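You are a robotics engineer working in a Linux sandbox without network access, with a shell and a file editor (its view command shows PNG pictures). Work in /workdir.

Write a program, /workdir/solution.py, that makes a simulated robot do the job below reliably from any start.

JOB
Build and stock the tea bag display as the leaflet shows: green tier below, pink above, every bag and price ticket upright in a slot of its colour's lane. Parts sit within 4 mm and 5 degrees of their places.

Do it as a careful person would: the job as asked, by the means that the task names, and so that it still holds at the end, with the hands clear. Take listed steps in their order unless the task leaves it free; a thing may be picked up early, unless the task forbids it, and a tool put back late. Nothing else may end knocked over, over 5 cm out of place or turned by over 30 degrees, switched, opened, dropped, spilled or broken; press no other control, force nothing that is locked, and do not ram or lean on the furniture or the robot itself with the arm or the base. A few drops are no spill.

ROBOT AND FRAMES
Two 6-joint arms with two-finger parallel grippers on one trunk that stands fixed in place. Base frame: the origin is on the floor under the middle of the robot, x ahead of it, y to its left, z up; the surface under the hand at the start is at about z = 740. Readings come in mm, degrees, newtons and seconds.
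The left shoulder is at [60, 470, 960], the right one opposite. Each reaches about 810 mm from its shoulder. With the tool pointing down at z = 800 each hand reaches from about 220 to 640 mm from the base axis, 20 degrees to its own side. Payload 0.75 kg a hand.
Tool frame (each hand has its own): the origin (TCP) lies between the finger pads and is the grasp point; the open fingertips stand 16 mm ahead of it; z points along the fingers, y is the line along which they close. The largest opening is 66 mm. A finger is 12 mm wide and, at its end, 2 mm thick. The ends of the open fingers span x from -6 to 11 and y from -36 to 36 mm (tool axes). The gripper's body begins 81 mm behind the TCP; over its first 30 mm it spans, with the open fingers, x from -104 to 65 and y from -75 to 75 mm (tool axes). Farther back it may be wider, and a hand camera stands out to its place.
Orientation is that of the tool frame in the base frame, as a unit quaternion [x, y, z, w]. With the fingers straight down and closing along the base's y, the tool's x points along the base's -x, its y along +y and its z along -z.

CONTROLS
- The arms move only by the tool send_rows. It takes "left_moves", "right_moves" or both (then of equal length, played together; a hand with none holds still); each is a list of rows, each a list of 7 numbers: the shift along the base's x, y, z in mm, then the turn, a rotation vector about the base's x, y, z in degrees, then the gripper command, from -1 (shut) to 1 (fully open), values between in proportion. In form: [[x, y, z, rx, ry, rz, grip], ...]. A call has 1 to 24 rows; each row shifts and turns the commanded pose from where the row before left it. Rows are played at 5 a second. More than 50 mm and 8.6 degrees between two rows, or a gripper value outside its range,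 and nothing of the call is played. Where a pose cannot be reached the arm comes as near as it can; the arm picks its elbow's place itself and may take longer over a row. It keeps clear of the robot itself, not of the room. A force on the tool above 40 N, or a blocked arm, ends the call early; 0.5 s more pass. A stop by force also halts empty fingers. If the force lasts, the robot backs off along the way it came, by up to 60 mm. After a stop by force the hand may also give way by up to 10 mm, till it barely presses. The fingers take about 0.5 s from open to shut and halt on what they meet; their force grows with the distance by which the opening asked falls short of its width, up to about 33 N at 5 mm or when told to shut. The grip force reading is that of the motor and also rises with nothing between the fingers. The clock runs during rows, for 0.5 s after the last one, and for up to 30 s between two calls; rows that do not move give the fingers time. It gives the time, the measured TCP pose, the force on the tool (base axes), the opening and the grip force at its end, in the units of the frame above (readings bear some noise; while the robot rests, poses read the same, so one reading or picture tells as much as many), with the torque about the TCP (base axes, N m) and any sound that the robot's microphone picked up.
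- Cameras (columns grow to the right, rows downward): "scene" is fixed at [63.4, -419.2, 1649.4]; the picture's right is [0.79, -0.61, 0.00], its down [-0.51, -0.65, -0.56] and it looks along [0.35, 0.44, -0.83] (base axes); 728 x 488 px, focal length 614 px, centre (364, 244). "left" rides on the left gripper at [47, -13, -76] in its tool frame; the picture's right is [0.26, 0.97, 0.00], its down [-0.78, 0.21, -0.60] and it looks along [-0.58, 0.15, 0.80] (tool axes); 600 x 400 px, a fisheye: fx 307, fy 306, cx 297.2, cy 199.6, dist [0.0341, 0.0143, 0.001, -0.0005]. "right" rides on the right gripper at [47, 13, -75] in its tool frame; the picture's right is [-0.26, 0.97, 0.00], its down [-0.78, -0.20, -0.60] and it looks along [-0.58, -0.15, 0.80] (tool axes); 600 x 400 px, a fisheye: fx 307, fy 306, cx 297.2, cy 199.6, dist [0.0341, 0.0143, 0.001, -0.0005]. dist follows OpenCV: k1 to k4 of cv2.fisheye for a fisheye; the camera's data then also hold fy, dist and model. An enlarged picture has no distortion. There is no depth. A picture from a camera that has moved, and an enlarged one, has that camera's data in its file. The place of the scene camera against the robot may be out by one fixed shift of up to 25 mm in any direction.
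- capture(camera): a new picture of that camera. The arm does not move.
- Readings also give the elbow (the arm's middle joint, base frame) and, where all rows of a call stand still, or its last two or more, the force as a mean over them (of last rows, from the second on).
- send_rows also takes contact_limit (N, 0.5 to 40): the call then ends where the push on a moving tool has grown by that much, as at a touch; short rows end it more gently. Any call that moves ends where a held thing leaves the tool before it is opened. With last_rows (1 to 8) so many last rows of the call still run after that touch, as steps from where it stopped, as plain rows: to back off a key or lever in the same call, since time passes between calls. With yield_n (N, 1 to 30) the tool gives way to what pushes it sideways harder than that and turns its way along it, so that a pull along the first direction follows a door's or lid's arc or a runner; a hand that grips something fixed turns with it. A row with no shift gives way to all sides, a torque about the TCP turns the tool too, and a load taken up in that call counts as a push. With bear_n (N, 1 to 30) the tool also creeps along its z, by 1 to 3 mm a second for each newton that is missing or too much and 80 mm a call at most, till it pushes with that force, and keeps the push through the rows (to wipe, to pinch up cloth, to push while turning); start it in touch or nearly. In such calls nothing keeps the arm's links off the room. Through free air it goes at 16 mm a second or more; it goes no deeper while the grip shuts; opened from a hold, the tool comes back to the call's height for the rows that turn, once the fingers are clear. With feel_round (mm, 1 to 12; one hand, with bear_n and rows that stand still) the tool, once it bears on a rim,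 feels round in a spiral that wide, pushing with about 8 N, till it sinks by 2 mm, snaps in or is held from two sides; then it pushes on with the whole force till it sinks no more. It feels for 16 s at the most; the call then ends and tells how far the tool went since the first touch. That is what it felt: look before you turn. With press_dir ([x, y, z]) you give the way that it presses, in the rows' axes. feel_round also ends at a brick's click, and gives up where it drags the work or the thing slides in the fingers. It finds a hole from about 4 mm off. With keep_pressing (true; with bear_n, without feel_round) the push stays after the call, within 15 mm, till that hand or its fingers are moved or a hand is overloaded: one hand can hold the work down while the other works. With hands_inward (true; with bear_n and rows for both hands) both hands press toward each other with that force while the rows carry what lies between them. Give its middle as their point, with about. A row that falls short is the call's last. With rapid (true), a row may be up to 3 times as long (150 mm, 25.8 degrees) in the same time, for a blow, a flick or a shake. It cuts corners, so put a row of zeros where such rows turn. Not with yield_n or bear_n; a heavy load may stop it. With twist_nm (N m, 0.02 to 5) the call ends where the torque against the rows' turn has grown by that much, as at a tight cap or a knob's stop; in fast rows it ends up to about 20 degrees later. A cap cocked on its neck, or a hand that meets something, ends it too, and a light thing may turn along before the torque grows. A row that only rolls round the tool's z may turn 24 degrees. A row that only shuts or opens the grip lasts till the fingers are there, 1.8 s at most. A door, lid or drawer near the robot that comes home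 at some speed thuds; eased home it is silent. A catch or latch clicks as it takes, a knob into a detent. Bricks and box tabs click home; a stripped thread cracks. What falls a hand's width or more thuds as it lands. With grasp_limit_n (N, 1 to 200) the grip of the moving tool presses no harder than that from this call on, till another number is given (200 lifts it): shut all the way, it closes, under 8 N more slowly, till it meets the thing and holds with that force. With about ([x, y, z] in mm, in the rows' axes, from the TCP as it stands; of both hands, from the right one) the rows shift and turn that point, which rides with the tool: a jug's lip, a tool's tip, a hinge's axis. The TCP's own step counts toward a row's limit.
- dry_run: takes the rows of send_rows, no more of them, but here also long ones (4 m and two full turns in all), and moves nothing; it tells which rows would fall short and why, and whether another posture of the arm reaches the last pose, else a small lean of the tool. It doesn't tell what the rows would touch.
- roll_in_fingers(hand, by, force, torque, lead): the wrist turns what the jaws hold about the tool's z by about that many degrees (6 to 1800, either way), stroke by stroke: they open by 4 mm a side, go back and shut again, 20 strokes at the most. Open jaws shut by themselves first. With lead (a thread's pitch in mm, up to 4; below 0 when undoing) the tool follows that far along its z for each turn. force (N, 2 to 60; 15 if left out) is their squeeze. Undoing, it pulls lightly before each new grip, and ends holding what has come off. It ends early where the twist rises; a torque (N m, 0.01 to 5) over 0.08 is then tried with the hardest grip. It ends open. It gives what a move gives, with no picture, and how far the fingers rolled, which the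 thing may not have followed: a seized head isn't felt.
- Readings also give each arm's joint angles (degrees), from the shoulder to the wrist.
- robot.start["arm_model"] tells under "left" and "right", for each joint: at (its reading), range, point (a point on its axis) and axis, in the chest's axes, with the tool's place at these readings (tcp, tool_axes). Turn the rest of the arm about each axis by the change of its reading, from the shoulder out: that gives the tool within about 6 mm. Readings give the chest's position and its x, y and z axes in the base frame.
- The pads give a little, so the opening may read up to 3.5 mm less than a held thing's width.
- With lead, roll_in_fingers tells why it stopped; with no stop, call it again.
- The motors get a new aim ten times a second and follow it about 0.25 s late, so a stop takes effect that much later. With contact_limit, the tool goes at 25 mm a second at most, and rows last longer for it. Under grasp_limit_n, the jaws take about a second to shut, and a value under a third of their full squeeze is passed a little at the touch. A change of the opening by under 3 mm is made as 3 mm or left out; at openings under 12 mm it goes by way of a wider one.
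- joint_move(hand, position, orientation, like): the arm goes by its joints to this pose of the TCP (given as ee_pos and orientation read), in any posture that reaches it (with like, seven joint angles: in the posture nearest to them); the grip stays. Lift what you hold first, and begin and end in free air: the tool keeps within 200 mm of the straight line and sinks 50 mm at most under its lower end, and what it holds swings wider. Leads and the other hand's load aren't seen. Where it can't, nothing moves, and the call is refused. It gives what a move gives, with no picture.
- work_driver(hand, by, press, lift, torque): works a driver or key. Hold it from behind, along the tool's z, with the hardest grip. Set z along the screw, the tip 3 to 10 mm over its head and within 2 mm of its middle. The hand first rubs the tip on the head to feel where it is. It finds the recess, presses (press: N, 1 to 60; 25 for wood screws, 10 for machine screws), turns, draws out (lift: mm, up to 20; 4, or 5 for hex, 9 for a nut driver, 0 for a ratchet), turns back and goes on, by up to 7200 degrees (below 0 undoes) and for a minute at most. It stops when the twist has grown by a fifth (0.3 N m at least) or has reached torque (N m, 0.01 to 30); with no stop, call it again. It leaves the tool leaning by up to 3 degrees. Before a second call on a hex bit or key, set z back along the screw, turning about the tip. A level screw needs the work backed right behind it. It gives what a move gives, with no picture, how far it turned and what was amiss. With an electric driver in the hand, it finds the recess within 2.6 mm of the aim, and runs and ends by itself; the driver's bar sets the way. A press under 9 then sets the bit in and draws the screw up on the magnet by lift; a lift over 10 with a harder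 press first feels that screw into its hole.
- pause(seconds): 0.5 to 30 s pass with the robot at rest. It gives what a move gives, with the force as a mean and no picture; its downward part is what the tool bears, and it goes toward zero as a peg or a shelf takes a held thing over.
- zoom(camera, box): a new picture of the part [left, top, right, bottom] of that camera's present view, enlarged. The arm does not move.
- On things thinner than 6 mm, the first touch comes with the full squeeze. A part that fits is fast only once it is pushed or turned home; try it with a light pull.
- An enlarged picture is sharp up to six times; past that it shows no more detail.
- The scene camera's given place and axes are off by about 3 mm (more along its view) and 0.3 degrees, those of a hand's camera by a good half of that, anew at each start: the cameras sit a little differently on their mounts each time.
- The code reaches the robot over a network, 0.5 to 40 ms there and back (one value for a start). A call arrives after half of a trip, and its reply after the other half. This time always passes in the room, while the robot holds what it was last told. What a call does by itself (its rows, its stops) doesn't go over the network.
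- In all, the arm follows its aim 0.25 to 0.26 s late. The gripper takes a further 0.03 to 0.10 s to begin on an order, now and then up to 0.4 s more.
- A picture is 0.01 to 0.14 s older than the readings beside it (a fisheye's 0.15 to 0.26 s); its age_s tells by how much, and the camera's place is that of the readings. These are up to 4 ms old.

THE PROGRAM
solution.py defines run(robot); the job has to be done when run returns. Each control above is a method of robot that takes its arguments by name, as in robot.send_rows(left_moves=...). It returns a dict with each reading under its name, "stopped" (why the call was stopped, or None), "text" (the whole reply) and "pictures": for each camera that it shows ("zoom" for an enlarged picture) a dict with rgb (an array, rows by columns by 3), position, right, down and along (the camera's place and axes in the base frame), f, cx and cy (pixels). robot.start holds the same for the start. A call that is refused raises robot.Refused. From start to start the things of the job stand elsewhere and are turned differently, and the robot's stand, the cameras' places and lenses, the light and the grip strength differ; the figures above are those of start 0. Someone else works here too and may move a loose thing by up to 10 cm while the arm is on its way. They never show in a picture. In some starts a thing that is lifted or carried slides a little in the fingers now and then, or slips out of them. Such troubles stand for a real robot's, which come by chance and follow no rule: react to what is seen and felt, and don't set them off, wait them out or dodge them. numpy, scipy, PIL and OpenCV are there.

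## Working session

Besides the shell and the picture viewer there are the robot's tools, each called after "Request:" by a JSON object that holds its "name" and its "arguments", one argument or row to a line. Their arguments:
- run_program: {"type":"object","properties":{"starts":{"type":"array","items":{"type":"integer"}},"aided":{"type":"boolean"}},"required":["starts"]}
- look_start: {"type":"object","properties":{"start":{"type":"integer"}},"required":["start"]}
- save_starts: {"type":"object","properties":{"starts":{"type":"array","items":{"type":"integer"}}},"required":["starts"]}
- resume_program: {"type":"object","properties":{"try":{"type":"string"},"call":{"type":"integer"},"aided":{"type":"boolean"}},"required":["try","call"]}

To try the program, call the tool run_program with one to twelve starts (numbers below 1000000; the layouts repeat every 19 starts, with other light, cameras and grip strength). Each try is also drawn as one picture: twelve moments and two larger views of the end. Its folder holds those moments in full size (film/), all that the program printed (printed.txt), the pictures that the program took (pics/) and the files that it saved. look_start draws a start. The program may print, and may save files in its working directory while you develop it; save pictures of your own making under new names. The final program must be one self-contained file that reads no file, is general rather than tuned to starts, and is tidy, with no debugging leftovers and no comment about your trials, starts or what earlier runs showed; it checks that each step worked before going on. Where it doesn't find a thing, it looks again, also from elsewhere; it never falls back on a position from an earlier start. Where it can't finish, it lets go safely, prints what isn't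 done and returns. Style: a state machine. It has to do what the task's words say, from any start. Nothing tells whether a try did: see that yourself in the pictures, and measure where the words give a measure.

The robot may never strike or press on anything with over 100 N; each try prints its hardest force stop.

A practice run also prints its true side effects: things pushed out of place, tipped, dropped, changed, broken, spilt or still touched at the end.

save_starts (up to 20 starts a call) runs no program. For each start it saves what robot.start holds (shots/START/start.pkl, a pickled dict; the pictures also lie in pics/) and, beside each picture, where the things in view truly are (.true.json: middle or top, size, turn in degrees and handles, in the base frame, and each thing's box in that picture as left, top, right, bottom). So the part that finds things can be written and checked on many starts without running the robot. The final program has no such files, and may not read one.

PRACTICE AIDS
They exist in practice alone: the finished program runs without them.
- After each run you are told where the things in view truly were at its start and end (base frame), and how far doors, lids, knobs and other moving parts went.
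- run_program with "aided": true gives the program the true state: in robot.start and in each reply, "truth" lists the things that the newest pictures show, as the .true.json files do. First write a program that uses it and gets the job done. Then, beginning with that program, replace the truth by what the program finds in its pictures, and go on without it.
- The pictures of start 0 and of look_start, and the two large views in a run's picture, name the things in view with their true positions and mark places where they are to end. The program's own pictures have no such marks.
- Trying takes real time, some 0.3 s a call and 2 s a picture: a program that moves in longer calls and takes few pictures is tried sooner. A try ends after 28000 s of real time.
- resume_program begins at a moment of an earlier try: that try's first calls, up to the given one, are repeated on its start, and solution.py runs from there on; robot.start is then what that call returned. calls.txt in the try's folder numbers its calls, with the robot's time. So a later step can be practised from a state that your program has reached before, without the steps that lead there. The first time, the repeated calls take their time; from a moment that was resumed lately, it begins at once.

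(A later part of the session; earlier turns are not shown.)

```bash
cd /workdir && cat src/g_job.py
```

```text
# ---------------------------------------------------------------- the job

@dataclass(eq=False)
class Task:
    """One part's way to one seat. The turns are those of the part's frame at either end."""

    arm: Arm
    part: Thing
    seat: Seat
    grip: Grip
    turns: tuple
    cost: float
    origin: Seat
    jams: int = 0
    setbacks: int = 0


class Costs:
    """What the grips cost at each place, worked out when first asked for."""

    RELAY = 9.0

    def __init__(self, table, arms, failures):
        self.table, self.arms, self.failures = table, arms, failures

    @functools.cache
    def at(self, arm, spot, careful, part):
        if not careful:
            return grip_costs(arm, spot)
        without = [part] + ([spot.part] if isinstance(spot, Seat) else [])
        return grip_costs(arm, spot, self.table.things(without))

    def direct(self, part, seat, careful=(True, True), source=None, arms=None):
        tasks = []
        for arm in arms or self.arms:
            ends = [self.at(arm, spot, care, part if care else None) for spot, care in zip((source or part, seat), careful)]
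            grips = grips_for(part.kind)
            failed = [task.grip for task in self.failures if task.arm is arm and task.seat is seat]
            total = ends[0][0] + ends[1][0] + [grip.cost() + 4 * (len(failed) + failed.count(grip)) for grip in grips]
            i = int(total.argmin())
            tasks.append(Task(arm, part, seat, grips[i], (ends[0][1][i], ends[1][1][i]), total[i], part.seat))
        return min(tasks, key=lambda task: task.cost)

    def route(self, part, seat, careful=(True, True)):
        """The cost of the best way and its first leg: direct, or by a free seat that both hands reach."""
        task = self.direct(part, seat, careful)
        best = (task.cost, task)
        for relay in seat.holder.seats if task.cost > self.RELAY else ():
            if relay.kind is seat.kind and relay.part is None and relay is not seat:
                first = self.direct(part, relay, careful)
                cost = first.cost + self.RELAY + self.direct(part, seat, careful[1:] * 2, relay).cost
                best = min(best, (cost, first), key=lambda way: way[0])
        return best


class Job:
    """The state machine. Each state does one step, checks it and returns the next state."""

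    OVERVIEWS = [(420, 130), (520, 190), (460, 340), (530, 440), (450, 520),
                 (340, 230), (490, 90), (560, 300), (480, 600), (350, 420)]
    HOVERS = (15, 11, 8)
    PATIENCE = 12
    INSPECTIONS = {1: ("green", 0), 4: ("pink", -50)}

    def __init__(self, robot):
        self.robot, self.table = robot, Table()
        self.belief = self.table.belief
        self.arms = [Arm(robot, side, self.belief) for side in HANDS]
        self.away, self.inspected, self.failures = set(), set(), []
        self.step = self.setbacks = 0
        self.task = self.waiting = self.second_leg = None
        self.front = self.back = self.stack = None

    def run(self, state):
        while state is not None:
            try:
                state = state()
            except (Trouble, self.robot.Refused) as trouble:
                print(f"Setback: {trouble}")
                self.setbacks += 1
                overdue = self.setbacks - self.PATIENCE
                state = self.recover if overdue <= 0 else self.give_up if overdue <= 3 else None
        self.report()

    # ------------------------------------------------------------ moving about

    def rest_pose(self, arm):
        return pose((270, arm.outward * 500, 1080)) @ Grip(22, True, 0).in_part(TIER, arm)

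    def travel(self, arm, goal):
        """Takes the tool, with its load, to a pose; the other arm makes room first."""
        for other in self.away - {arm}:
            self.rest(other)
        self.away.add(arm)
        arm.sync()
        points, load = hand_points(arm.opening), arm.load.family() if arm.load else []
        if load:
            outline = hull_points(arm.load)
            points = np.vstack([points, apply(arm.load.pose, outline - UP * 6 * (outline[:, 2:] < 1))])
        arm.follow(find_route(arm, goal, points, self.table.things(load)), 30 if load else 42)

    def rest(self, arm):
        self.travel(arm, self.rest_pose(arm))
        self.away.remove(arm)

    def viewpoint(self, arm, goals):
        """Looks from the first of these poses that is in reach and clear of everything."""
        for goal in goals:
            joints = arm.joints_for(goal)
            if arm.link.slack(joints) > 2 and clearances(arm, [joints], hand_points(66), self.table.things())[0] > 12:
                self.travel(arm, goal)
                arm.set_opening(66)
                self.table.look(arm)
                return True
        return False

    def overview(self, arm, x, y, heights=(1000, 970, 940, 910, 1050)):
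        if self.viewpoint(arm, [pose((x, y, z)) @ Grip(32, True, 0).in_part(TIER, arm) for z in heights]):
            for thing in self.table.missing():
                if self.table.find(thing) and thing.seat is not None:
                    self.judge(thing.seat)

    def back_off(self, arm):
        """Takes the tool straight up, as far as it can go."""
        for rise in (35, 25, 15):
            if arm.line(arm.tool(), shifted(arm.tool(), UP * rise)) is not None:
                return arm.move(shifted(arm.tool(), UP * rise))

    # ------------------------------------------------------------ states: what to do

    def survey(self):
        for arm in self.arms:
            arm.jump(arm.joints_for(self.rest_pose(arm)))
        for arm in self.arms:
            for x, y in self.OVERVIEWS[:5]:
                self.overview(arm, x, arm.outward * y)
        return self.choose

    def search(self):
        """Looks for what is missing: first where it was last, then all over the table."""
        thing = self.table.missing()[0]
        x, y = thing.place()[:2]
        free = sorted((arm for arm in self.arms if arm.load is None), key=lambda arm: -arm.outward * y)
        near = [(arm, x + ahead, y + arm.outward * aside, (910, 940, 970, 1000, 1050))
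                for arm in free for ahead, aside in ((0, 20), (-70, 80), (60, 80), (0, -60)) if x > 0]
        far = [(arm, x, arm.outward * y) for arm in free for x, y in self.OVERVIEWS[::-1]]
        for spot in near + far:
            self.overview(*spot)
            if thing.found:
                return self.choose
        print(f"The {thing} was not found.")
        return self.give_up

    def stages(self):
        """The seats to fill, step by step as on the leaflet."""
        green, pink = self.table.green, self.table.pink
        steps = [(green, BAG), (green, POST), (green, TIER), (pink, BAG), (pink, TICKET)]
        return [[seat for seat in tier.seats if seat.kind is kind] for tier, kind in steps]

    def choose(self):
        if self.table.missing():
            return self.search
        if self.front is None:
            self.lay_out()
        built = all(seat.filled() for seat in self.stages()[1])
        if not self.front.filled() or not (self.back.filled() or built):
            return self.choose_swap
        for step, seats in enumerate(self.stages()):
            if not all(seat.filled() for seat in seats):
                self.step = step
                self.task = self.next_task([seat for seat in seats if not seat.filled()])
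                return self.approach
            if step in self.INSPECTIONS and step not in self.inspected:
                self.inspected.add(step)
                return functools.partial(self.inspect, *self.INSPECTIONS[step])
        return self.finish

    def lay_out(self):
        """The display is built where the pink tier lies, in reach of both arms; that one waits behind."""
        table = self.table
        table.leaflet.pose, table.leaflet.found = pose(table.green.place() + (88, 0, 0)), True
        x = table.pink.place()[0]

        def free_place(x, wanted):
            outline = hull_points(table.green)
            outline = outline[outline[:, 2] > 10]
            for y in sorted(np.arange(-150, 151, 3) + table.pink.place()[1], key=lambda y: abs(y - wanted)):
                points = outline + (x, y, TABLE_Z + 20) - UP * 10
                if distances([t for store in table.stores for t in store.family()], points).min() > 13:
                    return flat_pose(x, y, TABLE_Z, 0)
            raise Trouble("no room for the tiers")

        self.front = Seat(None, TIER, free_place(x, 0), 0, TIER.opening, "green")
        self.back = Seat(None, TIER, free_place(x + 144, 0), 0, TIER.opening, "pink")
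        self.stack = Seat(None, TIER, shifted(self.front.place, UP * 40), 0, TIER.opening, "pink")

    def choose_swap(self):
        """One hand holds the pink tier aside while the other brings the green one to the front."""
        table, costs = self.table, Costs(self.table, self.arms, self.failures)
        if len(table.green.family()) > 1 and not self.front.filled():
            self.front.place = table.green.world()
            table.green.sit_on(self.front)
            self.judge(self.front)
            return self.choose
        if self.waiting and self.front.filled():
            self.task, self.waiting = self.waiting, None
            return self.carry
        if self.waiting:
            self.rest(self.waiting.arm)
            free = [arm for arm in self.arms if arm is not self.waiting.arm]
            self.task = costs.direct(table.green, self.front, arms=free)
        elif self.front.filled():
            self.task = costs.direct(table.pink, self.back)
        elif self.back.filled():
            self.task = costs.direct(table.green, self.front)
        else:
            ways = []
            for one, other in (self.arms, self.arms[::-1]):
                rest = costs.direct(table.green, self.front, (True, False), arms=[other]).cost
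                direct, by_stack = (costs.direct(table.pink, seat, (True, False), arms=[one])
                                    for seat in (self.back, self.stack))
                onward = costs.direct(table.pink, self.back, (False, False), self.stack).cost
                ways += [(rest + direct.cost, direct), (rest + by_stack.cost + onward, by_stack)]
            self.task = self.waiting = min(ways, key=lambda way: way[0])[1]
        return self.approach

    def next_task(self, seats):
        costs, kind = Costs(self.table, self.arms, self.failures), seats[0].kind
        if self.second_leg:
            (part, seat), self.second_leg = self.second_leg, None
            return costs.direct(part, seat)
        for seat in seats:
            if seat.part is not None and seat.suits(seat.part):
                return costs.direct(seat.part, seat)
        every = [seat for stage in self.stages() for seat in stage]
        later = [seat for seat in every if seat.kind is kind and not seat.filled()]
        parts = [part for part in self.table.parts + [self.table.pink]
                 if part.kind is kind and not (part.seat in every and part.seat.filled())]
        table = np.array([[min(costs.route(part, seat, (seat in seats, False))[0], 1e3) if seat.suits(part) else 1e6
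                           for seat in later] for part in parts])
        pairs = [(parts[i], later[j]) for i, j in zip(*linear_sum_assignment(table)) if later[j] in seats]
        ways = [(*costs.route(part, seat), seat) for part, seat in pairs if seat.part is None]

        def urgency(way):
            cost, task, seat = way
            upright = lean_of(task.turns[0]) < 1
            return (np.isfinite(cost), task.seat is not seat, seat.place[0, 3], upright, task.grip.tilt > 34,
                    task.arm in self.away, cost)

        cost, task, seat = max(ways, key=urgency)
        if task.seat is not seat:
            self.second_leg = (task.part, seat)
        return task

    # ------------------------------------------------------------ states: one part's way

    def grasp_pose(self, above=0.0):
        task = self.task
        return task.part.stance() @ task.turns[0] @ pose(UP * above) @ task.grip.in_part(task.part.kind, task.arm)

    def seated_pose(self, above=0.0, twist=0.0):
        """The tool's pose that holds the part so far above its seat."""
        task = self.task
        place = task.seat.world() @ pose((*task.part.kind.nudges[task.jams], above), turn("z", twist)) @ task.turns[1]
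        return place @ inverse(task.part.pose)

    def hover_pose(self):
        """The tool's pose that holds the part clear above its seat, as high as the arm reaches."""
        arm, depth = self.task.arm, self.task.seat.depth
        poses = [self.seated_pose(depth + hover) for hover in self.HOVERS]
        return next((p for p in poses if arm.link.slack(arm.joints_for(p)) > 0.9), poses[-1])

    def can_seat(self):
        """Whether the seat is free and in reach, with the part as it now sits in the fingers."""
        arm, part, seat = self.task.arm, self.task.part, self.task.seat
        path = arm.line(self.hover_pose(), self.seated_pose())
        if path is None or seat.part is not None or (seat.holder is not None and not seat.holder.found):
            return False
        room = clearances(arm, path[-1:], hand_points(seat.opening), self.table.things(part.family()))
        return room[0] > part.kind.room - 3

    def approach(self):
        arm, part = self.task.arm, self.task.part
        if not np.isfinite(self.task.cost):
            raise Trouble(f"the {part} or its place is out of reach")
        arm.set_opening(part.opening)
        self.travel(arm, self.grasp_pose(part.kind.rise))
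        self.table.look(arm)
        if not self.table.recheck(part, just_set=False):
            holder = part.parent
            self.table.lose(holder if holder and not agrees(self.table.tally(holder.family()), 0.4) else part)
            raise Trouble(f"the {part} is not where it was")
        if part.seat is self.task.seat and part.seat.holds_well():
            part.checked = True
            return self.choose
        return self.grasp

    def grasp(self):
        arm, part = self.task.arm, self.task.part
        kind = part.kind
        arm.settle(self.grasp_pose(kind.rise), within=2.5)
        if part.opening < kind.opening:
            self.straddle()
        else:
            arm.settle(self.grasp_pose(), within=1.5)
        arm.shut(kind.squeeze)
        if not arm.holds(part):
            if part.parent is not None:
                self.table.assume_seated(part, part.seat)
            raise Trouble(f"the fingers missed the {part}")
        ideal = self.task.grip.in_part(kind, arm)
        off = inverse(ideal) @ inverse(self.grasp_pose() @ inverse(ideal)) @ arm.tool()
        slip = np.r_[off[:3, 3], rotvec(off[:3, :3])] * (1, 0, 1, 0, 1, 0)
        held = ideal @ pose(slip[:3], from_rotvec(slip[3:]))
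        askew = abs(rotvec(part.pose[:3, :3])[0]) > 8
        self.belief.put(part, inverse(held), arm.hand, (0.2, 0.5, 0.5, 0.5, 0.3, 0.3), ideal[:3, 3])
        if askew:
            self.table.doubt_grip(part)
        part.sit_on(None)
        arm.load = part
        self.inspected.discard(self.step)
        return self.check_grip if kind is TIER else self.lift

    def straddle(self):
        """With little room to open, the fingers go over the part's top edge and then draw it upright."""
        part = self.task.part
        top = UP * part.hull.high[2]
        edge = apply(part.world(), top) - apply(part.stance(), top)
        for above, aside in ((19, 1), (9, 1), (6, 0)):
            self.task.arm.settle(shifted(self.grasp_pose(above), edge * aside), within=0.9)

    def check_grip(self):
        """A tier stands loose, so it may have been moved at the last moment."""
        arm, part = self.task.arm, self.task.part
        self.table.look(arm)
        if self.table.has_moved(part):
            arm.load = None
            self.table.lose(part)
            raise Trouble(f"the {part} is not in the fingers as it should be")
        return self.lift

    def lift(self):
        arm, part = self.task.arm, self.task.part
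        arm.move(shifted(arm.tool(), UP * part.kind.rise), 10)
        self.table.look(arm)
        return self.choose if self.task is self.waiting else self.carry

    def carry(self):
        self.travel(self.task.arm, self.hover_pose())
        return self.align

    def offset(self):
        """Where the foot of the held part is, from its seat."""
        return self.task.part.place() - self.task.seat.world()[:3, 3]

    def align(self):
        arm, part, seat = self.task.arm, self.task.part, self.task.seat
        for _ in range(3):
            self.table.look(arm)
            if seat.holder is not None:
                self.confirm(seat.holder.root())
            off = norm(self.offset()[:2])
            arm.settle(self.seated_pose(seat.depth + 5), part.pose[:3, 3], part.kind.aim if seat.depth else 3)
            if off < 4:
                break
        return self.insert

    def confirm(self, holder):
        if self.table.has_moved(holder):
            self.table.lose(holder)
            self.table.find(holder)
            self.task.setbacks += 1
            raise Trouble(f"the {holder} is not where it was")

    def insert(self):
        arm, part, seat = self.task.arm, self.task.part, self.task.seat
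        floor = -part.kind.press
        for _ in range(4):
            before = self.offset()[2]
            aim = max(before - 12, floor)
            arm.move(self.seated_pose(aim, part.kind.twist * (aim == floor)), 5, free=False)
            if aim == floor or before - self.offset()[2] < 3:
                break
        if part.kind is TIER and seat.depth:
            self.table.doubt_grip(part)
            self.table.look(arm)
        feet = [(0, side * part.hull.high[1] * 0.9, 0) for side in (1, -1)]
        if apply(inverse(seat.world()) @ part.world(), feet)[:, 2].max() > (0.62 * seat.depth or 12):
            return self.unjam
        if floor > 0:
            arm.settle(self.seated_pose(max(floor, self.offset()[2] - 3)), part.pose[:3, 3], part.kind.aim)
        return self.release

    def unjam(self):
        task = self.task
        task.arm.move(self.hover_pose())
        if task.jams + 1 == len(task.part.kind.nudges):
            raise Trouble(f"the {task.part} does not go in")
        task.jams += 1
        self.table.doubt_grip(task.part)
        self.belief.loosen(task.seat.holder or self.table.green, ON_TABLE)
        return self.examine if task.part.kind is TICKET else self.align

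    def examine(self):
        """Over the tier a held ticket mirrors the pink and hardly shows; over the floor it does."""
        arm = self.task.arm
        self.travel(arm, shifted(self.rest_pose(arm), (-50, -60 * arm.outward, -60)))
        self.table.view = arm.view()
        self.table.measure_grip(self.task.part)
        return self.carry if self.can_seat() else self.turn_back

    def release(self):
        arm, part, seat = self.task.arm, self.task.part, self.task.seat
        aside = np.clip(self.offset() * (1, 1, 0), -3, 3) * (part.kind is BAG)
        arm.load = None
        part.sit_on(seat)
        spread = ON_TABLE * 3 if seat.holder is None else np.multiply(part.kind.play, 0.5)
        self.belief.put(part, shifted(seat.place, aside), seat.holder, spread)
        arm.set_opening(seat.opening)
        arm.move(shifted(arm.tool(), UP * part.kind.rise), 12)
        return self.verify

    def verify(self):
        arm, part, seat = self.task.arm, self.task.part, self.task.seat
        self.table.look(arm)
        if self.table.recheck(part):
            self.judge(seat)
        else:
            self.table.lose(part)
        return self.choose

    def judge(self, seat):
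        part = seat.part
        part.checked = seat.holds_well() or part.redone >= 6
        part.redone += not part.checked

    def inspect(self, colour, x):
        """Looks over a stocked tier with both hands; what is out of place gets set again."""
        tier = getattr(self.table, colour)
        for arm in sorted(self.arms, key=lambda arm: arm not in self.away):
            places = [tier.world() @ pose((x, arm.outward * y, 180 - TIER.grip_height)) for y in (30, 70, 110)]
            goals = [place @ Grip(tilt, True, 0).in_part(TIER, arm) for place in places for tilt in (28, 36, 44)]
            for seat in tier.seats if self.viewpoint(arm, goals) else ():
                if seat.filled() and self.table.tally([seat.part])[1] >= 18:
                    if self.table.recheck(seat.part):
                        self.judge(seat)
                    elif not agrees(self.table.tally([seat.part]), 0.25, 0):
                        self.table.lose(seat.part)
        return self.choose

    # ------------------------------------------------------------ states: trouble, and the end

    def recover(self):
        """Finds out what the hands still hold, and goes on from there."""
        reply, task, self.second_leg = self.robot.pause(seconds=1), self.task, None
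        for arm in self.arms:
            arm.take(reply)
            if arm.load is not None and not arm.holds(arm.load):
                self.table.lose(arm.load)
                arm.load = None
        if self.waiting and self.waiting.arm.load is None:
            self.waiting = None
        if task is None:
            return self.choose
        self.task = task if task.arm.load else None
        if task.arm.load is None:
            task.arm.set_opening(task.part.opening)
        self.back_off(task.arm)
        if self.task is None or task is self.waiting:
            return self.choose
        task.setbacks, task.jams = task.setbacks + 1 + (task.jams > 0), 0
        if task.setbacks > 1 and task.origin is not None:
            return self.turn_back
        return self.carry if task.seat.holder is None or task.seat.holder.found else self.give_up

    def turn_back(self):
        """Puts the part back, or a ticket into a spare slot, to look things over and grip it anew."""
        task = self.task
        self.failures.append(replace(task))
        self.inspected.clear()
        tried = [failure for failure in self.failures if failure.part is task.part]
        ways = [(seat, np.eye(4)) for seat in self.stages()[-1] if seat.kind is task.part.kind]
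        ways += [(task.origin, task.turns[0])] + [(failure.seat, failure.turns[1]) for failure in tried]
        for seat, turned in sorted(ways, key=lambda way: sum(failure.seat is way[0] for failure in tried)):
            task.seat, task.turns, task.jams = seat, (task.turns[0], turned), 0
            if self.can_seat():
                return self.carry
        return self.give_up

    def give_up(self):
        """Sets down what the hands hold, and takes them away."""
        self.setbacks = max(self.setbacks, self.PATIENCE)
        for arm in self.arms:
            if arm.load is not None:
                if arm.holds(arm.load):
                    self.set_down(arm)
                part, arm.load = arm.load, None
                self.table.lose(part)
                arm.set_opening(part.kind.opening)
                self.back_off(arm)
        return self.finish

    def set_down(self, arm):
        """Lowers the held part onto the nearest free spot of the table."""
        part = arm.load
        outline, things = apply(part.world(), hull_points(part)), self.table.things(part.family())
        down = TABLE_Z + 1 - outline[:, 2].min()
        shifts = [np.array([x, y, down]) for x in range(-400, 401, 20) for y in range(-500, 501, 20)]
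        for shift in sorted(shifts, key=norm):
            goal, points = shifted(arm.tool(), shift), outline + shift + UP * 15
            if (abs(points[:, 0].mean() - self.front.place[0, 3] - 100) < 110
                    and arm.line(shifted(goal, UP * 30), goal) is not None
                    and distances(things, np.vstack([points, apply(goal, hand_points(66))])).min() > 10):
                self.travel(arm, shifted(goal, UP * 30))
                return arm.move(goal, 5, free=False)

    def finish(self):
        for arm in list(self.away):
            self.rest(arm)

    def report(self):
        names = ("green tier's bags", "posts", "pink tier on the posts", "pink tier's bags", "price tickets")
        counts = [(name, sum(seat.filled() and seat.holds_well() for seat in seats), len(seats))
                  for name, seats in zip(names, self.stages())]
        undone = [f"{name} ({done} of {count} in place)" for name, done, count in counts if done < count]
        print("Not done: " + "; ".join(undone) if undone else "The display is built and stocked.")


def run(robot):
    job = Job(robot)
    job.run(job.survey)
```

```bash
cd /workdir && cat src/f_sight.py src/c_parts.py && cat dbg.py
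```

```text
# ---------------------------------------------------------------- keeping track of the things

def agrees(tally, share=0.6, least=8):
    return tally[0] >= max(least, share * tally[1])


def disagrees(tally):
    return tally[1] >= 24 and tally[0] < 0.4 * tally[1]


class Table:
    """Everything on the table, and what the hands' cameras have shown of it."""

    IN_SEAT = np.array([0.5, 0.3, 0.1, 0.15, 0.3, 0.4])
    SLIDE = (0.2, 0.7, 5, 0.7, 0.3, 0.3)
    NARROW, WIDE = (3.5, 1.5), (10, 6, 3, 1.5)

    def __init__(self):
        self.belief = Belief()
        self.green, self.pink = make_tier("green"), make_tier("pink")
        self.stores = [make_caddy(), make_caddy(), make_post_stand(), make_ticket_stand()]
        self.holders = [self.green, self.pink] + self.stores
        self.leaflet = make_leaflet()
        self.parts = []
        for holder in self.holders:
            self.belief.add(holder, ON_TABLE)
        for seat in (seat for store in self.stores for seat in store.seats):
            self.parts.append(self.belief.add(make_part(seat.kind), self.IN_SEAT))
            self.assume_seated(self.parts[-1], seat)

    def things(self, without=()):
        return [t for t in self.holders + self.parts + [self.leaflet] if t.found and t not in without]

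    def missing(self):
        return [t for t in self.holders + self.parts if not t.found and t.parent is None]

    def lose(self, thing):
        """Notes that a thing is no longer where it was."""
        self.belief.put(thing, thing.world(), None, ON_TABLE)
        thing.sit_on(None)
        thing.set_found(False)

    def assume_seated(self, part, seat):
        part.sit_on(seat)
        self.belief.put(part, seat.place, seat.holder, self.IN_SEAT)

    def targets(self, view):
        eye = view.pose()[:3, 3]
        return [t for t in self.things() if t.shape is not None and len(t.shape.rims)
                and norm(apply(t.world(), t.shape.middle) - eye) < 560 and view.may_show(t)]

    def look(self, arm):
        """Takes a picture and corrects the belief by it."""
        self.view = arm.view()
        self.register(arm)

    def register(self, arm):
        view, belief = self.view, self.belief
        targets = self.targets(view)
        fixed = [t for t in targets if t.parent is None]
        for holder in fixed:
            belief.loosen(holder, ON_TABLE * 0.08)
        doubt = min([norm(belief.doubt(t, arm.camera, t.place())) for t in fixed], default=0)
        before = belief.snapshot()
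        if doubt > 4:
            self.tallies = self.fit_trusted(targets, self.WIDE, belief.swing(view, targets, min(doubt / 2, 9)))
        else:
            self.tallies = self.fit_trusted(targets, self.NARROW)
        if not agrees(self.tally(targets), 0.6):
            first, tallies, merit = belief.snapshot(), self.tallies, self.merit(targets)
            belief.restore(before)
            belief.loosen(arm.hand, arm.HAND_SPREAD * 2)
            for holder in fixed:
                belief.loosen(holder, ON_TABLE * 1.5)
            self.tallies = self.fit_trusted(targets, self.WIDE, belief.swing(view, targets, 4))
            if self.merit(targets) < merit + 10:
                belief.restore(first)
                self.tallies = tallies
        for holder in fixed:
            self.follow_shove(holder)
        if arm.load is not None:
            self.follow_slide(arm.load)

    def follow_shove(self, holder):
        """The holders are light: a part that catches may have pushed one aside."""
        good, tested = self.tally(holder.family())
        if tested >= 60 and good < 0.85 * tested:
            self.refit(holder, ON_TABLE * 5, reaches=self.WIDE, share=0.75, gain=40)

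    def follow_slide(self, part):
        """A held part may have slid down in the fingers."""
        before, tallies, height = self.belief.snapshot(), self.tallies, part.place()[2]
        slides = [np.array([0, 0, -down, 0, 0, 0]) for down in (0, 4, 8, 12)]
        self.refit(part, self.SLIDE, slides, UP * part.kind.grip_height, share=0.5, gain=6)
        if part.kind is not TIER and part.place()[2] > height - 2.5:
            self.belief.restore(before)
            self.tallies = tallies

    def fit_trusted(self, targets, reaches, guess=None):
        """Fits the last picture, leaving out the things that are not where they were."""
        before = self.belief.snapshot()
        tallies = self.belief.fit([self.view], targets, reaches, guess)
        trusted = [t for t in targets if not disagrees(tallies[t])]
        if len(trusted) < len(targets):
            self.belief.restore(before)
            tallies.update(self.belief.fit([self.view], trusted, reaches, guess))
        return tallies

    def tally(self, things):
        return sum((self.tallies.get(t, 0) for t in things), np.zeros(2, int))

    def has_moved(self, holder):
        good, tested = self.tally([t for t in holder.family() if t.kind is not TICKET])  # these may have tipped
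        return tested >= 60 and good < 0.45 * tested

    def merit(self, things):
        good, tested = self.tally(things)
        return 2 * good - tested + 20 * good / max(tested, 1)

    def refit(self, thing, spread, guesses=(np.zeros(6),), pivot=None, reaches=(4, 2, 1.5), share=0.6, least=8,
              gain=-np.inf):
        """Lets one thing move in the last picture, from each guess. True if it then lies on its edges.

        The new pose is kept only if its merit is higher by `gain`.
        """
        family, before, tallies = thing.family(), self.belief.snapshot(), self.tallies
        best = (self.merit(family) + gain, tallies, before)
        for guess in guesses:
            self.belief.restore(before)
            self.belief.loosen(thing, spread, pivot)
            state = np.zeros(len(self.belief.cov))
            state[thing.columns] = guess
            self.tallies = tallies | self.belief.fit([self.view], family, reaches, state)
            if agrees(self.tally(family), share, least) and self.merit(family) > best[0]:
                best = (self.merit(family), self.tallies, self.belief.snapshot())
        self.tallies = best[1]
        self.belief.restore(best[2])
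        return agrees(self.tally(family), share, least)

    def recheck(self, part, just_set=True):
        """Measures anew, in the last picture, how a part stands. False if it does not show there."""
        if part.parent is None:
            return self.refit(part, ON_TABLE * 3, reaches=self.WIDE, share=0.55)
        farthest = 0 if part.kind is not TICKET else 20 if part.parent in self.stores else 10
        leans = sorted(range(-farthest, farthest + 1, 5), key=abs)
        guesses = [np.array([0, 0, 0, 0, lean - rotvec(part.pose[:3, :3])[1], 0]) for lean in leans]
        self.refit(part, part.seat.play, guesses, share=0.45)
        if just_set and not agrees(self.tally([part]), 0.7):
            self.try_riding_high(part)
        return agrees(self.tally([part]), 0.45)

    def try_riding_high(self, part):
        """A part may have caught on the rim of its seat."""
        seat, before, tallies = part.seat, self.belief.snapshot(), self.tallies
        best = (self.merit(part.family()) + 12, tallies, before)
        for y, z, lean in part.kind.caught:
            self.belief.restore(before)
            self.belief.put(part, seat.place @ pose((0, y, z), turn("x", lean)), seat.holder, seat.play)
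            self.tallies = tallies
            fits = self.refit(part, (0, 4, 2, 0.6 + abs(lean) / 8, 0, 0), pivot=UP * part.kind.grip_height,
                              reaches=(6, 3, 1.5), share=0.7, least=20)
            height = gap(seat.place, part.pose)[2]
            if fits and abs(height - z) < 0.25 * seat.depth and self.merit(part.family()) > best[0]:
                best = (self.merit(part.family()), self.tallies, self.belief.snapshot())
        self.tallies = best[1]
        self.belief.restore(best[2])

    def doubt_grip(self, part):
        """Allows for a held part having shifted and turned in the fingers."""
        self.belief.loosen(part, (0, 1.2, 1, part.kind.swivel, 0, 0), UP * part.kind.grip_height)

    def measure_grip(self, part):
        """Finds how a held ticket sits in the fingers, from its end as it shows against the bare floor."""
        view, hand, pivot = self.view, part.parent.world(), UP * (part.kind.grip_height - 10)
        pixels = view.project(apply(hand, FINGERTIP)) + np.mgrid[-30:30, -100:-6].reshape(2, -1).T
        eye, rays = view.pose()[:3, 3], view.rays(pixels)
        looks_like = (part.colour, "pink")  # a red face turns pale at a grazing angle
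        shown = sum(view.share_at(pixels, MATERIALS.index(colour)) for colour in looks_like) - 0.5

        def place(change):
            return part.pose @ pose(pivot + (0, *change[:2]), turn("x", change[2])) @ pose(-pivot)

        def score(change):
            into = inverse(hand @ place(change))
            covered = np.isfinite(part.shape.cast(apply(into, eye), rays @ into[:3, :3].T)[0])
            return shown[covered].sum() - 3 * norm(change / (4, 5, 10)) ** 2

        best = np.zeros(3)
        for spans, steps in (((8, 12, 30), (1, 4, 3)), ((1.5, 3, 3), (0.5, 1, 1))):
            changes = itertools.product(*(np.arange(-span, span + 0.1, step) for span, step in zip(spans, steps)))
            best = max((best + change for change in changes), key=score)
        if norm(gap(part.pose, place(best))[:3]) > 4:
            self.belief.put(part, place(best), part.parent, (0.2, 1, 2, 1.2, 0.3, 0.3), pivot)

    def find(self, thing):
        return self.find_seated(thing) or (thing in self.holders and self.locate(thing))

    def find_seated(self, part):
        """Tries a lost part in each empty seat that the last picture shows."""
        fits, before = [], self.belief.snapshot()
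        seats = [seat for holder in self.holders if holder.found for seat in holder.seats]
        for seat in (seat for seat in seats if seat.kind is part.kind and seat.part is None):
            part.set_found(True)
            self.assume_seated(part, seat)
            self.tallies[part] = np.zeros(2, int)
            if self.view.may_show(part) and self.recheck(part) and agrees(self.tallies[part], 0.7, 14):
                fits.append((self.merit([part]), seat, self.belief.snapshot()))
            self.belief.restore(before)
            part.sit_on(None)
        part.set_found(bool(fits))
        if fits:
            _, seat, after = max(fits, key=lambda fit: fit[0])
            self.belief.restore(after)
            part.sit_on(seat)
        return part.found

    def locate(self, holder):
        """Searches the last picture for a holder that stands on the table, first where it was last."""
        view, family, store = self.view, holder.family(), holder in self.stores
        enough = 0.65 if store or len(family) == 1 else 0.4
        x, y = view.on_level(view.centre, TABLE_Z)[:2]
        places = [(1, holder.pose)] if view.may_show(holder) and lean_of(holder.pose) < 0.1 else []
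        places += candidates([view], holder.all_marks(), (x - 260, x + 260, y - 300, y + 300), np.arange(-60, 61, 4), 3)
        for score, place in places:
            if score < enough or distances(self.things(family), place[None, :3, 3] + UP * 20)[0] < 15:
                continue
            before = self.belief.snapshot()
            self.belief.put(holder, place, None, ON_TABLE * 25)
            for thing in family:
                thing.found = True
                if thing.kind in (BAG, TICKET) and not thing.checked:
                    self.read_colour(thing)
            tallies = self.belief.fit([view], self.targets(view), (12, 8, 4, 2))
            own = [tallies.get(t, np.zeros(2)) for t in family if len(t.shape.rims)]
            if store:
                fits = agrees(sum(own), 0.7, min(34, 11 * len(own))) and all(agrees(tally, 0.4, 4) for tally in own)
            else:
                fits = agrees(sum(own), 0.7, 60)
            if fits:
                self.tallies.update(tallies)
                return True
            self.belief.restore(before)
            holder.set_found(False)
        return False

    def read_colour(self, part):
        spots = skin((-6, -14, part.kind.grip_height - 6), (6, 14, part.kind.grip_height + 2), 3)
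        pixels = self.view.project(apply(part.world(), spots))
        part.colour = max(TAGS, key=lambda colour: self.view.share_at(pixels, MATERIALS.index(colour)).sum())
        part.shape = part_shape(part.kind, part.colour)


# ---------------------------------------------------------------- the things (x to the back, y to the left)

TABLE_Z = 740.0
LANES = {"red": 83.0, "yellow": 0.0, "blue": -83.0}
TAGS = tuple(LANES)
SOCKETS = [(x, y) for y in (145.0, -145.0) for x in (50.0, -50.0)]
STOREY = 139.0
ON_TABLE = np.array([1, 1, 0, 0, 0, 0.4])


@dataclass(frozen=True)
class Kind:
    """How one kind of part is handled. Its faces are pinched, along its own x.

    `swivel` is how far it may turn in the fingers when it catches, `nudges` are the shifts (x, y) tried then,
    and `caught` are the ways (y, z, lean) in which it can come to rest on the rim of its seat.
    """

    name: str
    grip_height: float
    thickness: float
    opening: float
    squeeze: float
    rise: float
    aim: float
    press: float
    play: tuple
    room: float = 2.5
    steepest: float = 50.0
    twist: float = 0.0
    offsets: tuple = (0,)
    spins: tuple = (0,)
    leans: tuple = (0,)
    swivel: float = 1.5
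    nudges: tuple = ((0, 0), (0, 0), (0, 1.5), (0, -1.5), (1.5, 0), (-1.5, 0))
    caught: tuple = ()


BAG = Kind("tea bag", grip_height=100, thickness=8, opening=28, squeeze=14, rise=35, aim=1.4, press=-2,
           play=(1.2, 1.0, 0.5, 0.4, 0.8, 1.5), leans=(0, 5), swivel=6,
           nudges=((0, 0), (0, 0), (0, 4), (0, -4), (0, 8), (0, -8)), caught=((16, 12, 20), (-16, 12, -20)))
POST = Kind("post", grip_height=125, thickness=20, opening=38, squeeze=20, rise=38, aim=1.1, press=5,
            play=(0.3, 0.3, 0.5, 0.7, 0.7, 0), spins=tuple(range(0, 360, 20)))
TICKET = Kind("price ticket", grip_height=46, thickness=2.3, opening=34, squeeze=30, rise=28, aim=0.7, press=1,
              play=(0.3, 0.5, 0.5, 0.3, 4, 1.2), room=-4, steepest=34, twist=2, leans=(0, 4, 8, 13),
              caught=((4, 6, 13), (-4, 6, -13)))
TIER = Kind("tier", grip_height=44, thickness=30, opening=43, squeeze=200, rise=32, aim=1.2, press=4,
            play=(1, 1, 0.7, 0.3, 0.3, 0.4), steepest=45, offsets=(0, 11, -11, 72, -72, 83, -83),
            caught=((0, 9, 3.5), (0, 9, -3.5), (0, 18, 0)))


class Thing(Body):
    """A part, or a holder of parts. Its hull is what the hands and their loads keep clear of."""

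    def __init__(self, name, shape, hull, marks=(), kind=None, colour=None):
        super().__init__(name, shape, np.eye(4))
        self.hull, self.marks, self.kind, self.colour = hull, list(marks), kind, colour
        self.seats, self.seat, self.checked, self.found, self.redone = [], None, False, False, 0
< truncated lines 313-332 >
...nds on it; a tier on top hides all else."""
        parts = [seat for seat in self.seats if seat.part]
        for seat in parts:
            if seat.kind is TIER:
                return [(x, y, z + STOREY, *rest) for x, y, z, *rest in seat.part.all_marks()]
        return self.marks + [mark for seat in parts for mark in part_marks(seat.kind, *seat.place[:3, 3])]

    def set_found(self, found):
        for member in self.family():
            member.found = found

    def root(self):
        return self if self.parent is None else self.parent.root()

    def sit_on(self, seat):
        if self.seat is not None:
            self.seat.part = None
        self.seat, self.checked = seat, False
        if seat is not None:
            seat.part = self

    def add_seat(self, kind, place, depth, colour=None, opening=None, play=None):
        self.seats.append(Seat(self, kind, pose(place), depth, opening or kind.opening, colour, play or kind.play))


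@dataclass(eq=False)
class Seat:
    """A place for one part: on a holder, or on the table. The fingers have room for `opening` there."""

    holder: Thing
    kind: Kind
    place: np.ndarray
    depth: float
    opening: float
    colour: str = None
    play: tuple = None
    part: Thing = None

    def world(self):
        return self.place if self.holder is None else self.holder.world() @ self.place

    stance = world

    def suits(self, part):
        return part.kind is self.kind and part.colour == self.colour

    def errors(self):
        """How far (mm, degrees) the part's middle is from where it should be."""
        off, middle = inverse(self.world()) @ self.part.world(), self.part.hull.middle
        return norm(apply(off, middle) - middle), lean_of(off) if self.kind is POST else norm(rotvec(off[:3, :3]))

    def holds_well(self):
        shift, angle = self.errors()
        return shift < 12 if self.holder is None else shift < 3.3 and angle < 4

    def filled(self):
        return self.part is not None and self.suits(self.part) and self.part.checked


def block(half_x, half_y, top):
    return Shape().box((-half_x, half_x), (-half_y, half_y), (0, top), "hidden", False).done()


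def make_tier(colour):
    shape = Shape()
    for x, y in SOCKETS:
        shape.cylinder(x, y, 15.55, (17.9 if colour == "green" else 0, 40), colour)
        if colour == "green":
            shape.cylinder(x, y, 14.5, (0, 17.9), "black", False)
    for side in (1, -1):
        shape.box((side * 52, side * 63.95), (-131.9, 131.9), (15.3, 28.5), colour)
        shape.box((-40, 40), (side * 130, side * 149.9), (14.8, 28.9), colour)
    shape.box((-53, 53), (-131, 131), (18, 22), colour, False)
    if colour == "green":  # its back takes on the colour of what lies behind it
        shape.box((63, 64.4), (-132, 132), (15, 28.3), "hidden", False)
    for lane, y in LANES.items():
        shape.box((-9.4, 9.4), (y - 29.9, y + 29.9), (22.2, 41.9), lane)
        for side in (1, -1):
            shape.box((side * 12, side * 38), (y - 40, y + 40), (22, 42), colour, False)
        if colour == "pink":
            shape.box((-64.1, -53), (y - 29.3, y + 29.3), (28.5, 39.8), colour)
        else:
            shape.box((-64.4, -63), (y - 31, y + 31), (15, 28.8), "hidden", False)
    marks = [(0, y + along, 42, (lane,), 2) for lane, y in LANES.items() for along in (-18, 0, 18)]
    marks += [(x, y, 30, (colour,), 1) for x in (-57, -25, 25, 57) for y in (-140, -83, 0, 83, 140)]
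    tier = Thing("tier", shape.done(), block(65.5, 160.5, 43), marks, TIER, colour)
    for x in (25, -25):
        for lane, y in LANES.items():
            tier.add_seat(BAG, (x, y, 22.5), 19.5, lane)
    if colour == "green":
        for x, y in SOCKETS:
            tier.add_seat(POST, (x, y, 22), 18)
        tier.add_seat(TIER, (0, 0, STOREY), 18, "pink")
    else:
        for lane, y in LANES.items():
            tier.add_seat(TICKET, (-58.5, y, 29), 11, lane, opening=9.5)
    return tier


def part_shape(kind, colour):
    if kind is BAG:
        shape = Shape().box((-3.9, 3.9), (-20.7, 20.7), (78.3, 103.5), colour)
        shape.box((-1, 1), (-35, 35), (0, 100), "white", False)
        return shape.box((-6, 6), (-30, 30), (0, 65), "white", False).done()
    if kind is POST:
        return Shape().cylinder(0, 0, 10.05, (3, 132), colour).done()
    return Shape().box((-1.15, 1.15), (-24.6, 24.6), (0, 44), colour).done()


def make_part(kind):
    if kind is BAG:
        hull = Shape().box((-8, 8), (-36, 36), (0, 70), "hidden").box((-1.5, 1.5), (-36, 36), (70, 102), "hidden")
        hull.box((-4, 4), (-21, 21), (78, 106), "hidden").done()
    elif kind is POST:
        hull = Shape().cylinder(0, 0, 10, (0, 135), "hidden").done()
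    else:
        hull = block(1.5, 25, 44)
    return Thing(kind.name, part_shape(kind, "white"), hull, kind=kind)


def part_marks(kind, x, y, z):
    """What a part that stands at (x, y, z) on a holder looks like, whatever its colour."""
    if kind is BAG:
        return [(x, y + side, z + 100, TAGS, 1) for side in (-12, 12)]
    if kind is POST:
        return [(x, y, z + height, ("white",), 1) for height in (45, 90, 130)]
    return [(x, y + side, z + height, TAGS, 0.5) for side in (-18, 0, 18) for height in (24, 40)]


def make_caddy():
    shape = Shape().box((-135.7, 135.7), (-46.3, 46.3), (0, 1), "white")
    places = (np.arange(6) - 2.5) * 46
    for x in places:
        shape.box((x - 13, x + 13), (-40.3, 40.3), (1, 23.6), "white")
    marks = [(x, y, 12, ("white",), 0.25) for x in places for y in (-36, 36)]
    caddy = Thing("caddy", shape.done(), block(136, 46, 26), marks)
    for x in places:
        caddy.add_seat(BAG, (x, 0, 6), 20)
    return caddy


def make_post_stand():
    shape = Shape().box((-45, 45), (-45, 45), (0, 8), "brown", False)
    places = [(x, y) for x in (-24, 24) for y in (-24, 24)]
    for x, y in places:
        shape.cylinder(x, y, 16, (0, 32), "brown", False)
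    marks = [(x, y, 10, ("brown",), 0.4) for x in (-42, 0, 42) for y in (-42, 0, 42)]
    marks += [(x, y, 138, ("white",), -0.5) for x, y in ((-55, 0), (55, 0), (0, 55), (0, -55), (0, 0))]
    stand = Thing("post stand", shape.done(), block(45, 45, 32), marks)
    for x, y in places:
        stand.add_seat(POST, (x, y, 8), 24)
    return stand


def make_ticket_stand():
    shape = Shape().box((-58, 58), (-34, 34), (0, 6), "brown", False)
    places = (-44, 0, 44)
    for x in places:
        shape.box((x - 5, x + 5), (-29, 29), (0, 18), "brown", False)
    marks = [(x, y, 30, ("brown",), 0.5) for x in places for y in (-38, 38)]
    stand = Thing("ticket stand", shape.done(), block(58, 34, 19), marks)
    for x in places:
        stand.add_seat(TICKET, (x, 0, 6), 12, play=(2.5, 2, 0.5, 0.3, 5, 3))
    return stand


def make_leaflet():
    """The room taken by the leaflet, which leans back from its foot."""
    hull = Shape()
    for low in range(0, 320, 40):
        hull.box((low * 0.2, 140), (-225, 225), (low, low + 40), "hidden", False)
    return Thing("leaflet", None, hull.done())

# ---- dev instrumentation
import pickle,traceback,time,os,collections
np.set_printoptions(suppress=True,linewidth=220,precision=1)
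LOG=open('log.txt','w'); DUMP=dict(looks=[],moves=[]); CUR={'n':0}
def say(*a): print(*a,file=LOG,flush=True)
def six(a): return np.r_[a[:3,3],rotvec(a[:3,:3])]
def draw(tb,name):
    view=tb.view; im=np.clip(view.image*min(200/view.light,1.6),0,255).astype(np.uint8)
    for t in tb.targets(view):
        e=Edges(view,t,tb.belief.solids())
        if not len(e.points): continue
        e.search(1.5)
        for p,w,d in zip(e.predicted(),e.weight,e.misses()):
            c=(0,255,0) if w and abs(d)<max(1.5,.6*e.scale) else (255,255,0) if w else (0,255,255)
            cv2.circle(im,tuple(np.rint(p*16).astype(int)),12,c,-1,cv2.LINE_AA,4)
    cv2.putText(im,name,(4,14),0,.5,(255,255,255)); cv2.imwrite(f'L{name.split()[0]}.jpg',im[...,::-1],[1,88])
_look=Table.look
def look(s,arm,*a,**k):
    job=CUR['job']; before={b:b.world() for b in s.belief.bodies}; t0=time.process_time(); snap=s.belief.snapshot(); names=[str(b) if isinstance(b,Thing) else b.name for b in s.belief.bodies]
    _look(s,arm,*a,**k); r=collections.defaultdict(lambda:np.zeros(2,int),s.tallies); n=len(DUMP['looks']); tk=job.task
    idx=lambda sn:([(st,None if p is None else s.belief.bodies.index(p)) for st,p in sn[0]],sn[1].astype(np.float32))
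    DUMP['looks'].append(dict(call=CUR['n'],side=arm.side,state=CUR['state'],joints=[x.joints for x in job.arms],before=idx(snap),after=idx(s.belief.snapshot()),names=names,found=[b.found for b in s.belief.bodies],mount=arm.mount,gains=arm.gains,opening=arm.opening,part=tk and s.belief.bodies.index(tk.part)))
    txt=f'   look {n} c{CUR["n"]} {time.process_time()-t0:.1f}s hand {gap(before[arm.hand],arm.hand.world())} all {sum(r.values(),np.zeros(2,int))}'
    bad=[f'{t}{v}' for t,v in r.items() if v[1]>=12 and v[0]<.6*v[1]]
    if tk and CUR['state'] not in('survey',):
        p=tk.part; top=(0,0,p.kind.grip_height)
        txt+=f' part {r[p]} '+(f'inhand {six(inverse(pose(top))@tk.grip.in_part(p.kind,arm)@p.pose@pose(top))} sd {s.belief.doubt(p,arm.hand,p.place())}' if arm.load else f'seat {six(inverse(p.seat.world()@pose(top))@p.world()@pose(top)) if p.seat else six(p.world())}')
    say(txt,'BAD '+' '.join(bad) if bad else ''); draw(s,f'{n:03d} {CUR["state"]} {tk.part if tk else ""}')
    return r
Table.look=look
_loc=Table.locate
def loc(s,h):
    r=_loc(s,h)
    if r: say('   located',h,six(h.pose)[[0,1,5]],[f'{t.colour} {s.tally([t])}' for t in h.family()]); draw(s,f'{len(DUMP["looks"])-1:03d} located')
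    return r
Table.locate=loc
_follow=Arm.follow
def follow(s,st,*a,**k):
    q0=s.joints; r=_follow(s,st,*a,**k); goal=s.link.forward(st[-1][-1]); f=CUR['r'][s.side+'_ft_force']
    DUMP['moves'].append(dict(side=s.side,q0=q0,goal=st[-1][-1],q=s.joints,cmd=s.nominal.solve(s.command),sides=s.sides.copy(),free=k.get('free',a[1] if len(a)>1 else True),ok=r,load=s.load and s.load.name,f=f,path=np.vstack(st)))
    say(f'   move c{CUR["n"]} {s.side[0]} by {gap(s.link.forward(q0),goal)[:3]} off {gap(goal,s.pose)} f {np.array(f)} o {s.opening}',s.stopped or '')
    return r
Arm.follow=follow
class Spy:
    def __init__(s,r): s._r=r; s.start=r.start; s.Refused=r.Refused
    def __getattr__(s,k):
        def call(**a):
            r=getattr(s._r,k)(**a); CUR['n']+=1
            if 'stopped' in r and 'left_ee_pos' in r:
                CUR['r']=r; extra=[l for l in r['text'].split('\n') if not l.startswith(('left','right','chest','time'))]
                if extra or r['stopped']: say('   REPLY',k,extra,r['stopped'])
            if r.get('truth'): DUMP.setdefault('truth',[]).append((CUR['n'],r['truth']))
            return r
        return call
def traced(name):
    f=getattr(Job,name)
    def g(s,*a,**k):
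        CUR['state']=name
        if name in('approach','carry','align','recover','inspect','verify','search'): snap(s,name)
        if name=='approach':
            k_=s.task; say(f'TASK {k_.arm.side} {k_.part} from {k_.part.place()} to {k_.seat.world()[:3,3]} {k_.grip} cost {k_.cost:.1f} t={CUR["r"]["time_s"]}')
        elif name not in('choose',): say(' ',name,f'c{CUR["n"]}')
        try: r=f(s,*a,**k)
        except Exception as e: say('!'+repr(e)[:300]); raise
        if name=='grasp': say('   opening',s.task.arm.opening,CUR['r'][s.task.arm.side+'_grip_force'])
        return r
    g.__name__=name; setattr(Job,name,g)
for n_ in 'survey choose approach grasp check_grip turn_back lift carry align insert release verify finish recover unjam examine inspect search give_up'.split():
    if hasattr(Job,n_): traced(n_)
_mg=Table.measure_grip
def mg(s,part):
    p0=part.pose; t0=time.process_time(); _put=s.belief.put; _n=globals()['norm']; got=[]
    _gap=globals()['gap']; globals()['gap']=lambda a,b:(got.append(b),_gap(a,b))[1]
    _mg(s,part); globals()['gap']=_gap
    n=len(DUMP.setdefault('exams',[])); DUMP['exams'].append(dict(p0=p0,p1=got[-1],call=CUR['n']))
    say(f'   measure {part} foot change {six(inverse(p0)@got[-1])[1:4]} {"ADOPTED" if part.pose is not p0 else "kept"} {time.process_time()-t0:.1f}s')
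    DUMP['looks'].append(dict(DUMP['looks'][-1],state='examine',call=CUR['n'])); draw(s,f'{len(DUMP["looks"])-1:03d} examine')
Table.measure_grip=mg
_judge=Job.judge
def judge(s,seat):
    _judge(s,seat); p=seat.part; e=seat.errors()
    if not p.checked or p.kind is TICKET or e[0]>2.7: say(f'   judge {p} {six(inverse(seat.world())@p.world())} {s.table.tally([p])} err {e[0]:.1f} {e[1]:.1f}','' if p.checked else 'REDO')
Job.judge=judge
import sys,types,io,zlib,base64
def module():
    m=types.ModuleType(__name__); m.__dict__.update(globals()); sys.modules[__name__]=m
class Pk(pickle.Pickler):
    def persistent_id(s,o):
        if isinstance(o,Kind): return ('kind',o.name)
        if isinstance(o,Spy): return ('robot',0)
        if isinstance(o,(View,Edges,Shape,types.MethodType)): return ('none',0)
        if isinstance(o,np.ndarray) and o.size>10000: return ('f32',o.astype(np.float32).tobytes(),o.shape)
class Un(pickle.Unpickler):
    def persistent_load(s,k):
        return {x.name:x for x in(BAG,POST,TICKET,TIER)}[k[1]] if k[0]=='kind' else s.robot if k[0]=='robot' else np.frombuffer(k[1],np.float32).reshape(k[2]).astype(float) if k[0]=='f32' else None
def snap(job,name):
    module(); b=io.BytesIO(); Pk(b).dump(job); DUMP.setdefault('snaps',[]).append((CUR['n'],name,zlib.compress(b.getvalue(),1)))
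def unsnap(data,robot):
    module(); u=Un(io.BytesIO(zlib.decompress(data))); u.robot=robot; job=u.load(); t=job.table; t0=Table()
    for a,b in zip(t.holders+t.parts+[t.leaflet],t0.holders+t0.parts+[t0.leaflet]):
        a.hull,a.shape,a.marks=b.hull,b.shape,b.marks
        for k,v in b.__dict__.items(): a.__dict__.setdefault(k,v)
        if a.kind in(BAG,TICKET) and a.colour: a.shape=part_shape(a.kind,a.colour)
    return job
def run(robot):
    t0=time.time(); DUMP['start']={k:v for k,v in robot.start.items()}; spy=Spy(robot)
    if 'RESUME' in globals():
        n,name,data,DUMP['start']=pickle.loads(base64.b64decode(RESUME)); job=unsnap(data,spy); CUR['n']=n; CUR['r']=robot.start
        for k,v in EXTRA.items(): job.__dict__.setdefault(k,v)
        first=lambda:getattr(job,name)
    else: job=Job(spy); first=None
    CUR['job']=job
    try: job.run(first() if first else job.survey)
    except Exception as e:
        say('!'+repr(e)); say('#'+traceback.format_exc().replace('\n','\n#')); print('EXC',CUR['state'],repr(e))
    try:
        if CUR['state']!='finish': robot.pause(seconds=1); robot.capture(camera='scene'); robot.capture(camera=job.task.arm.side)
    except Exception: pass
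    for a in job.arms: say(a.side,np.array2string(a.link.errors,precision=2),six(inverse(a.mount)@a.camera.pose),np.array2string(a.extra_lag.ravel(),precision=2))
    say('real',time.time()-t0,'cpu',time.process_time()); pickle.dump(DUMP,open('dump.pkl','wb'))
```

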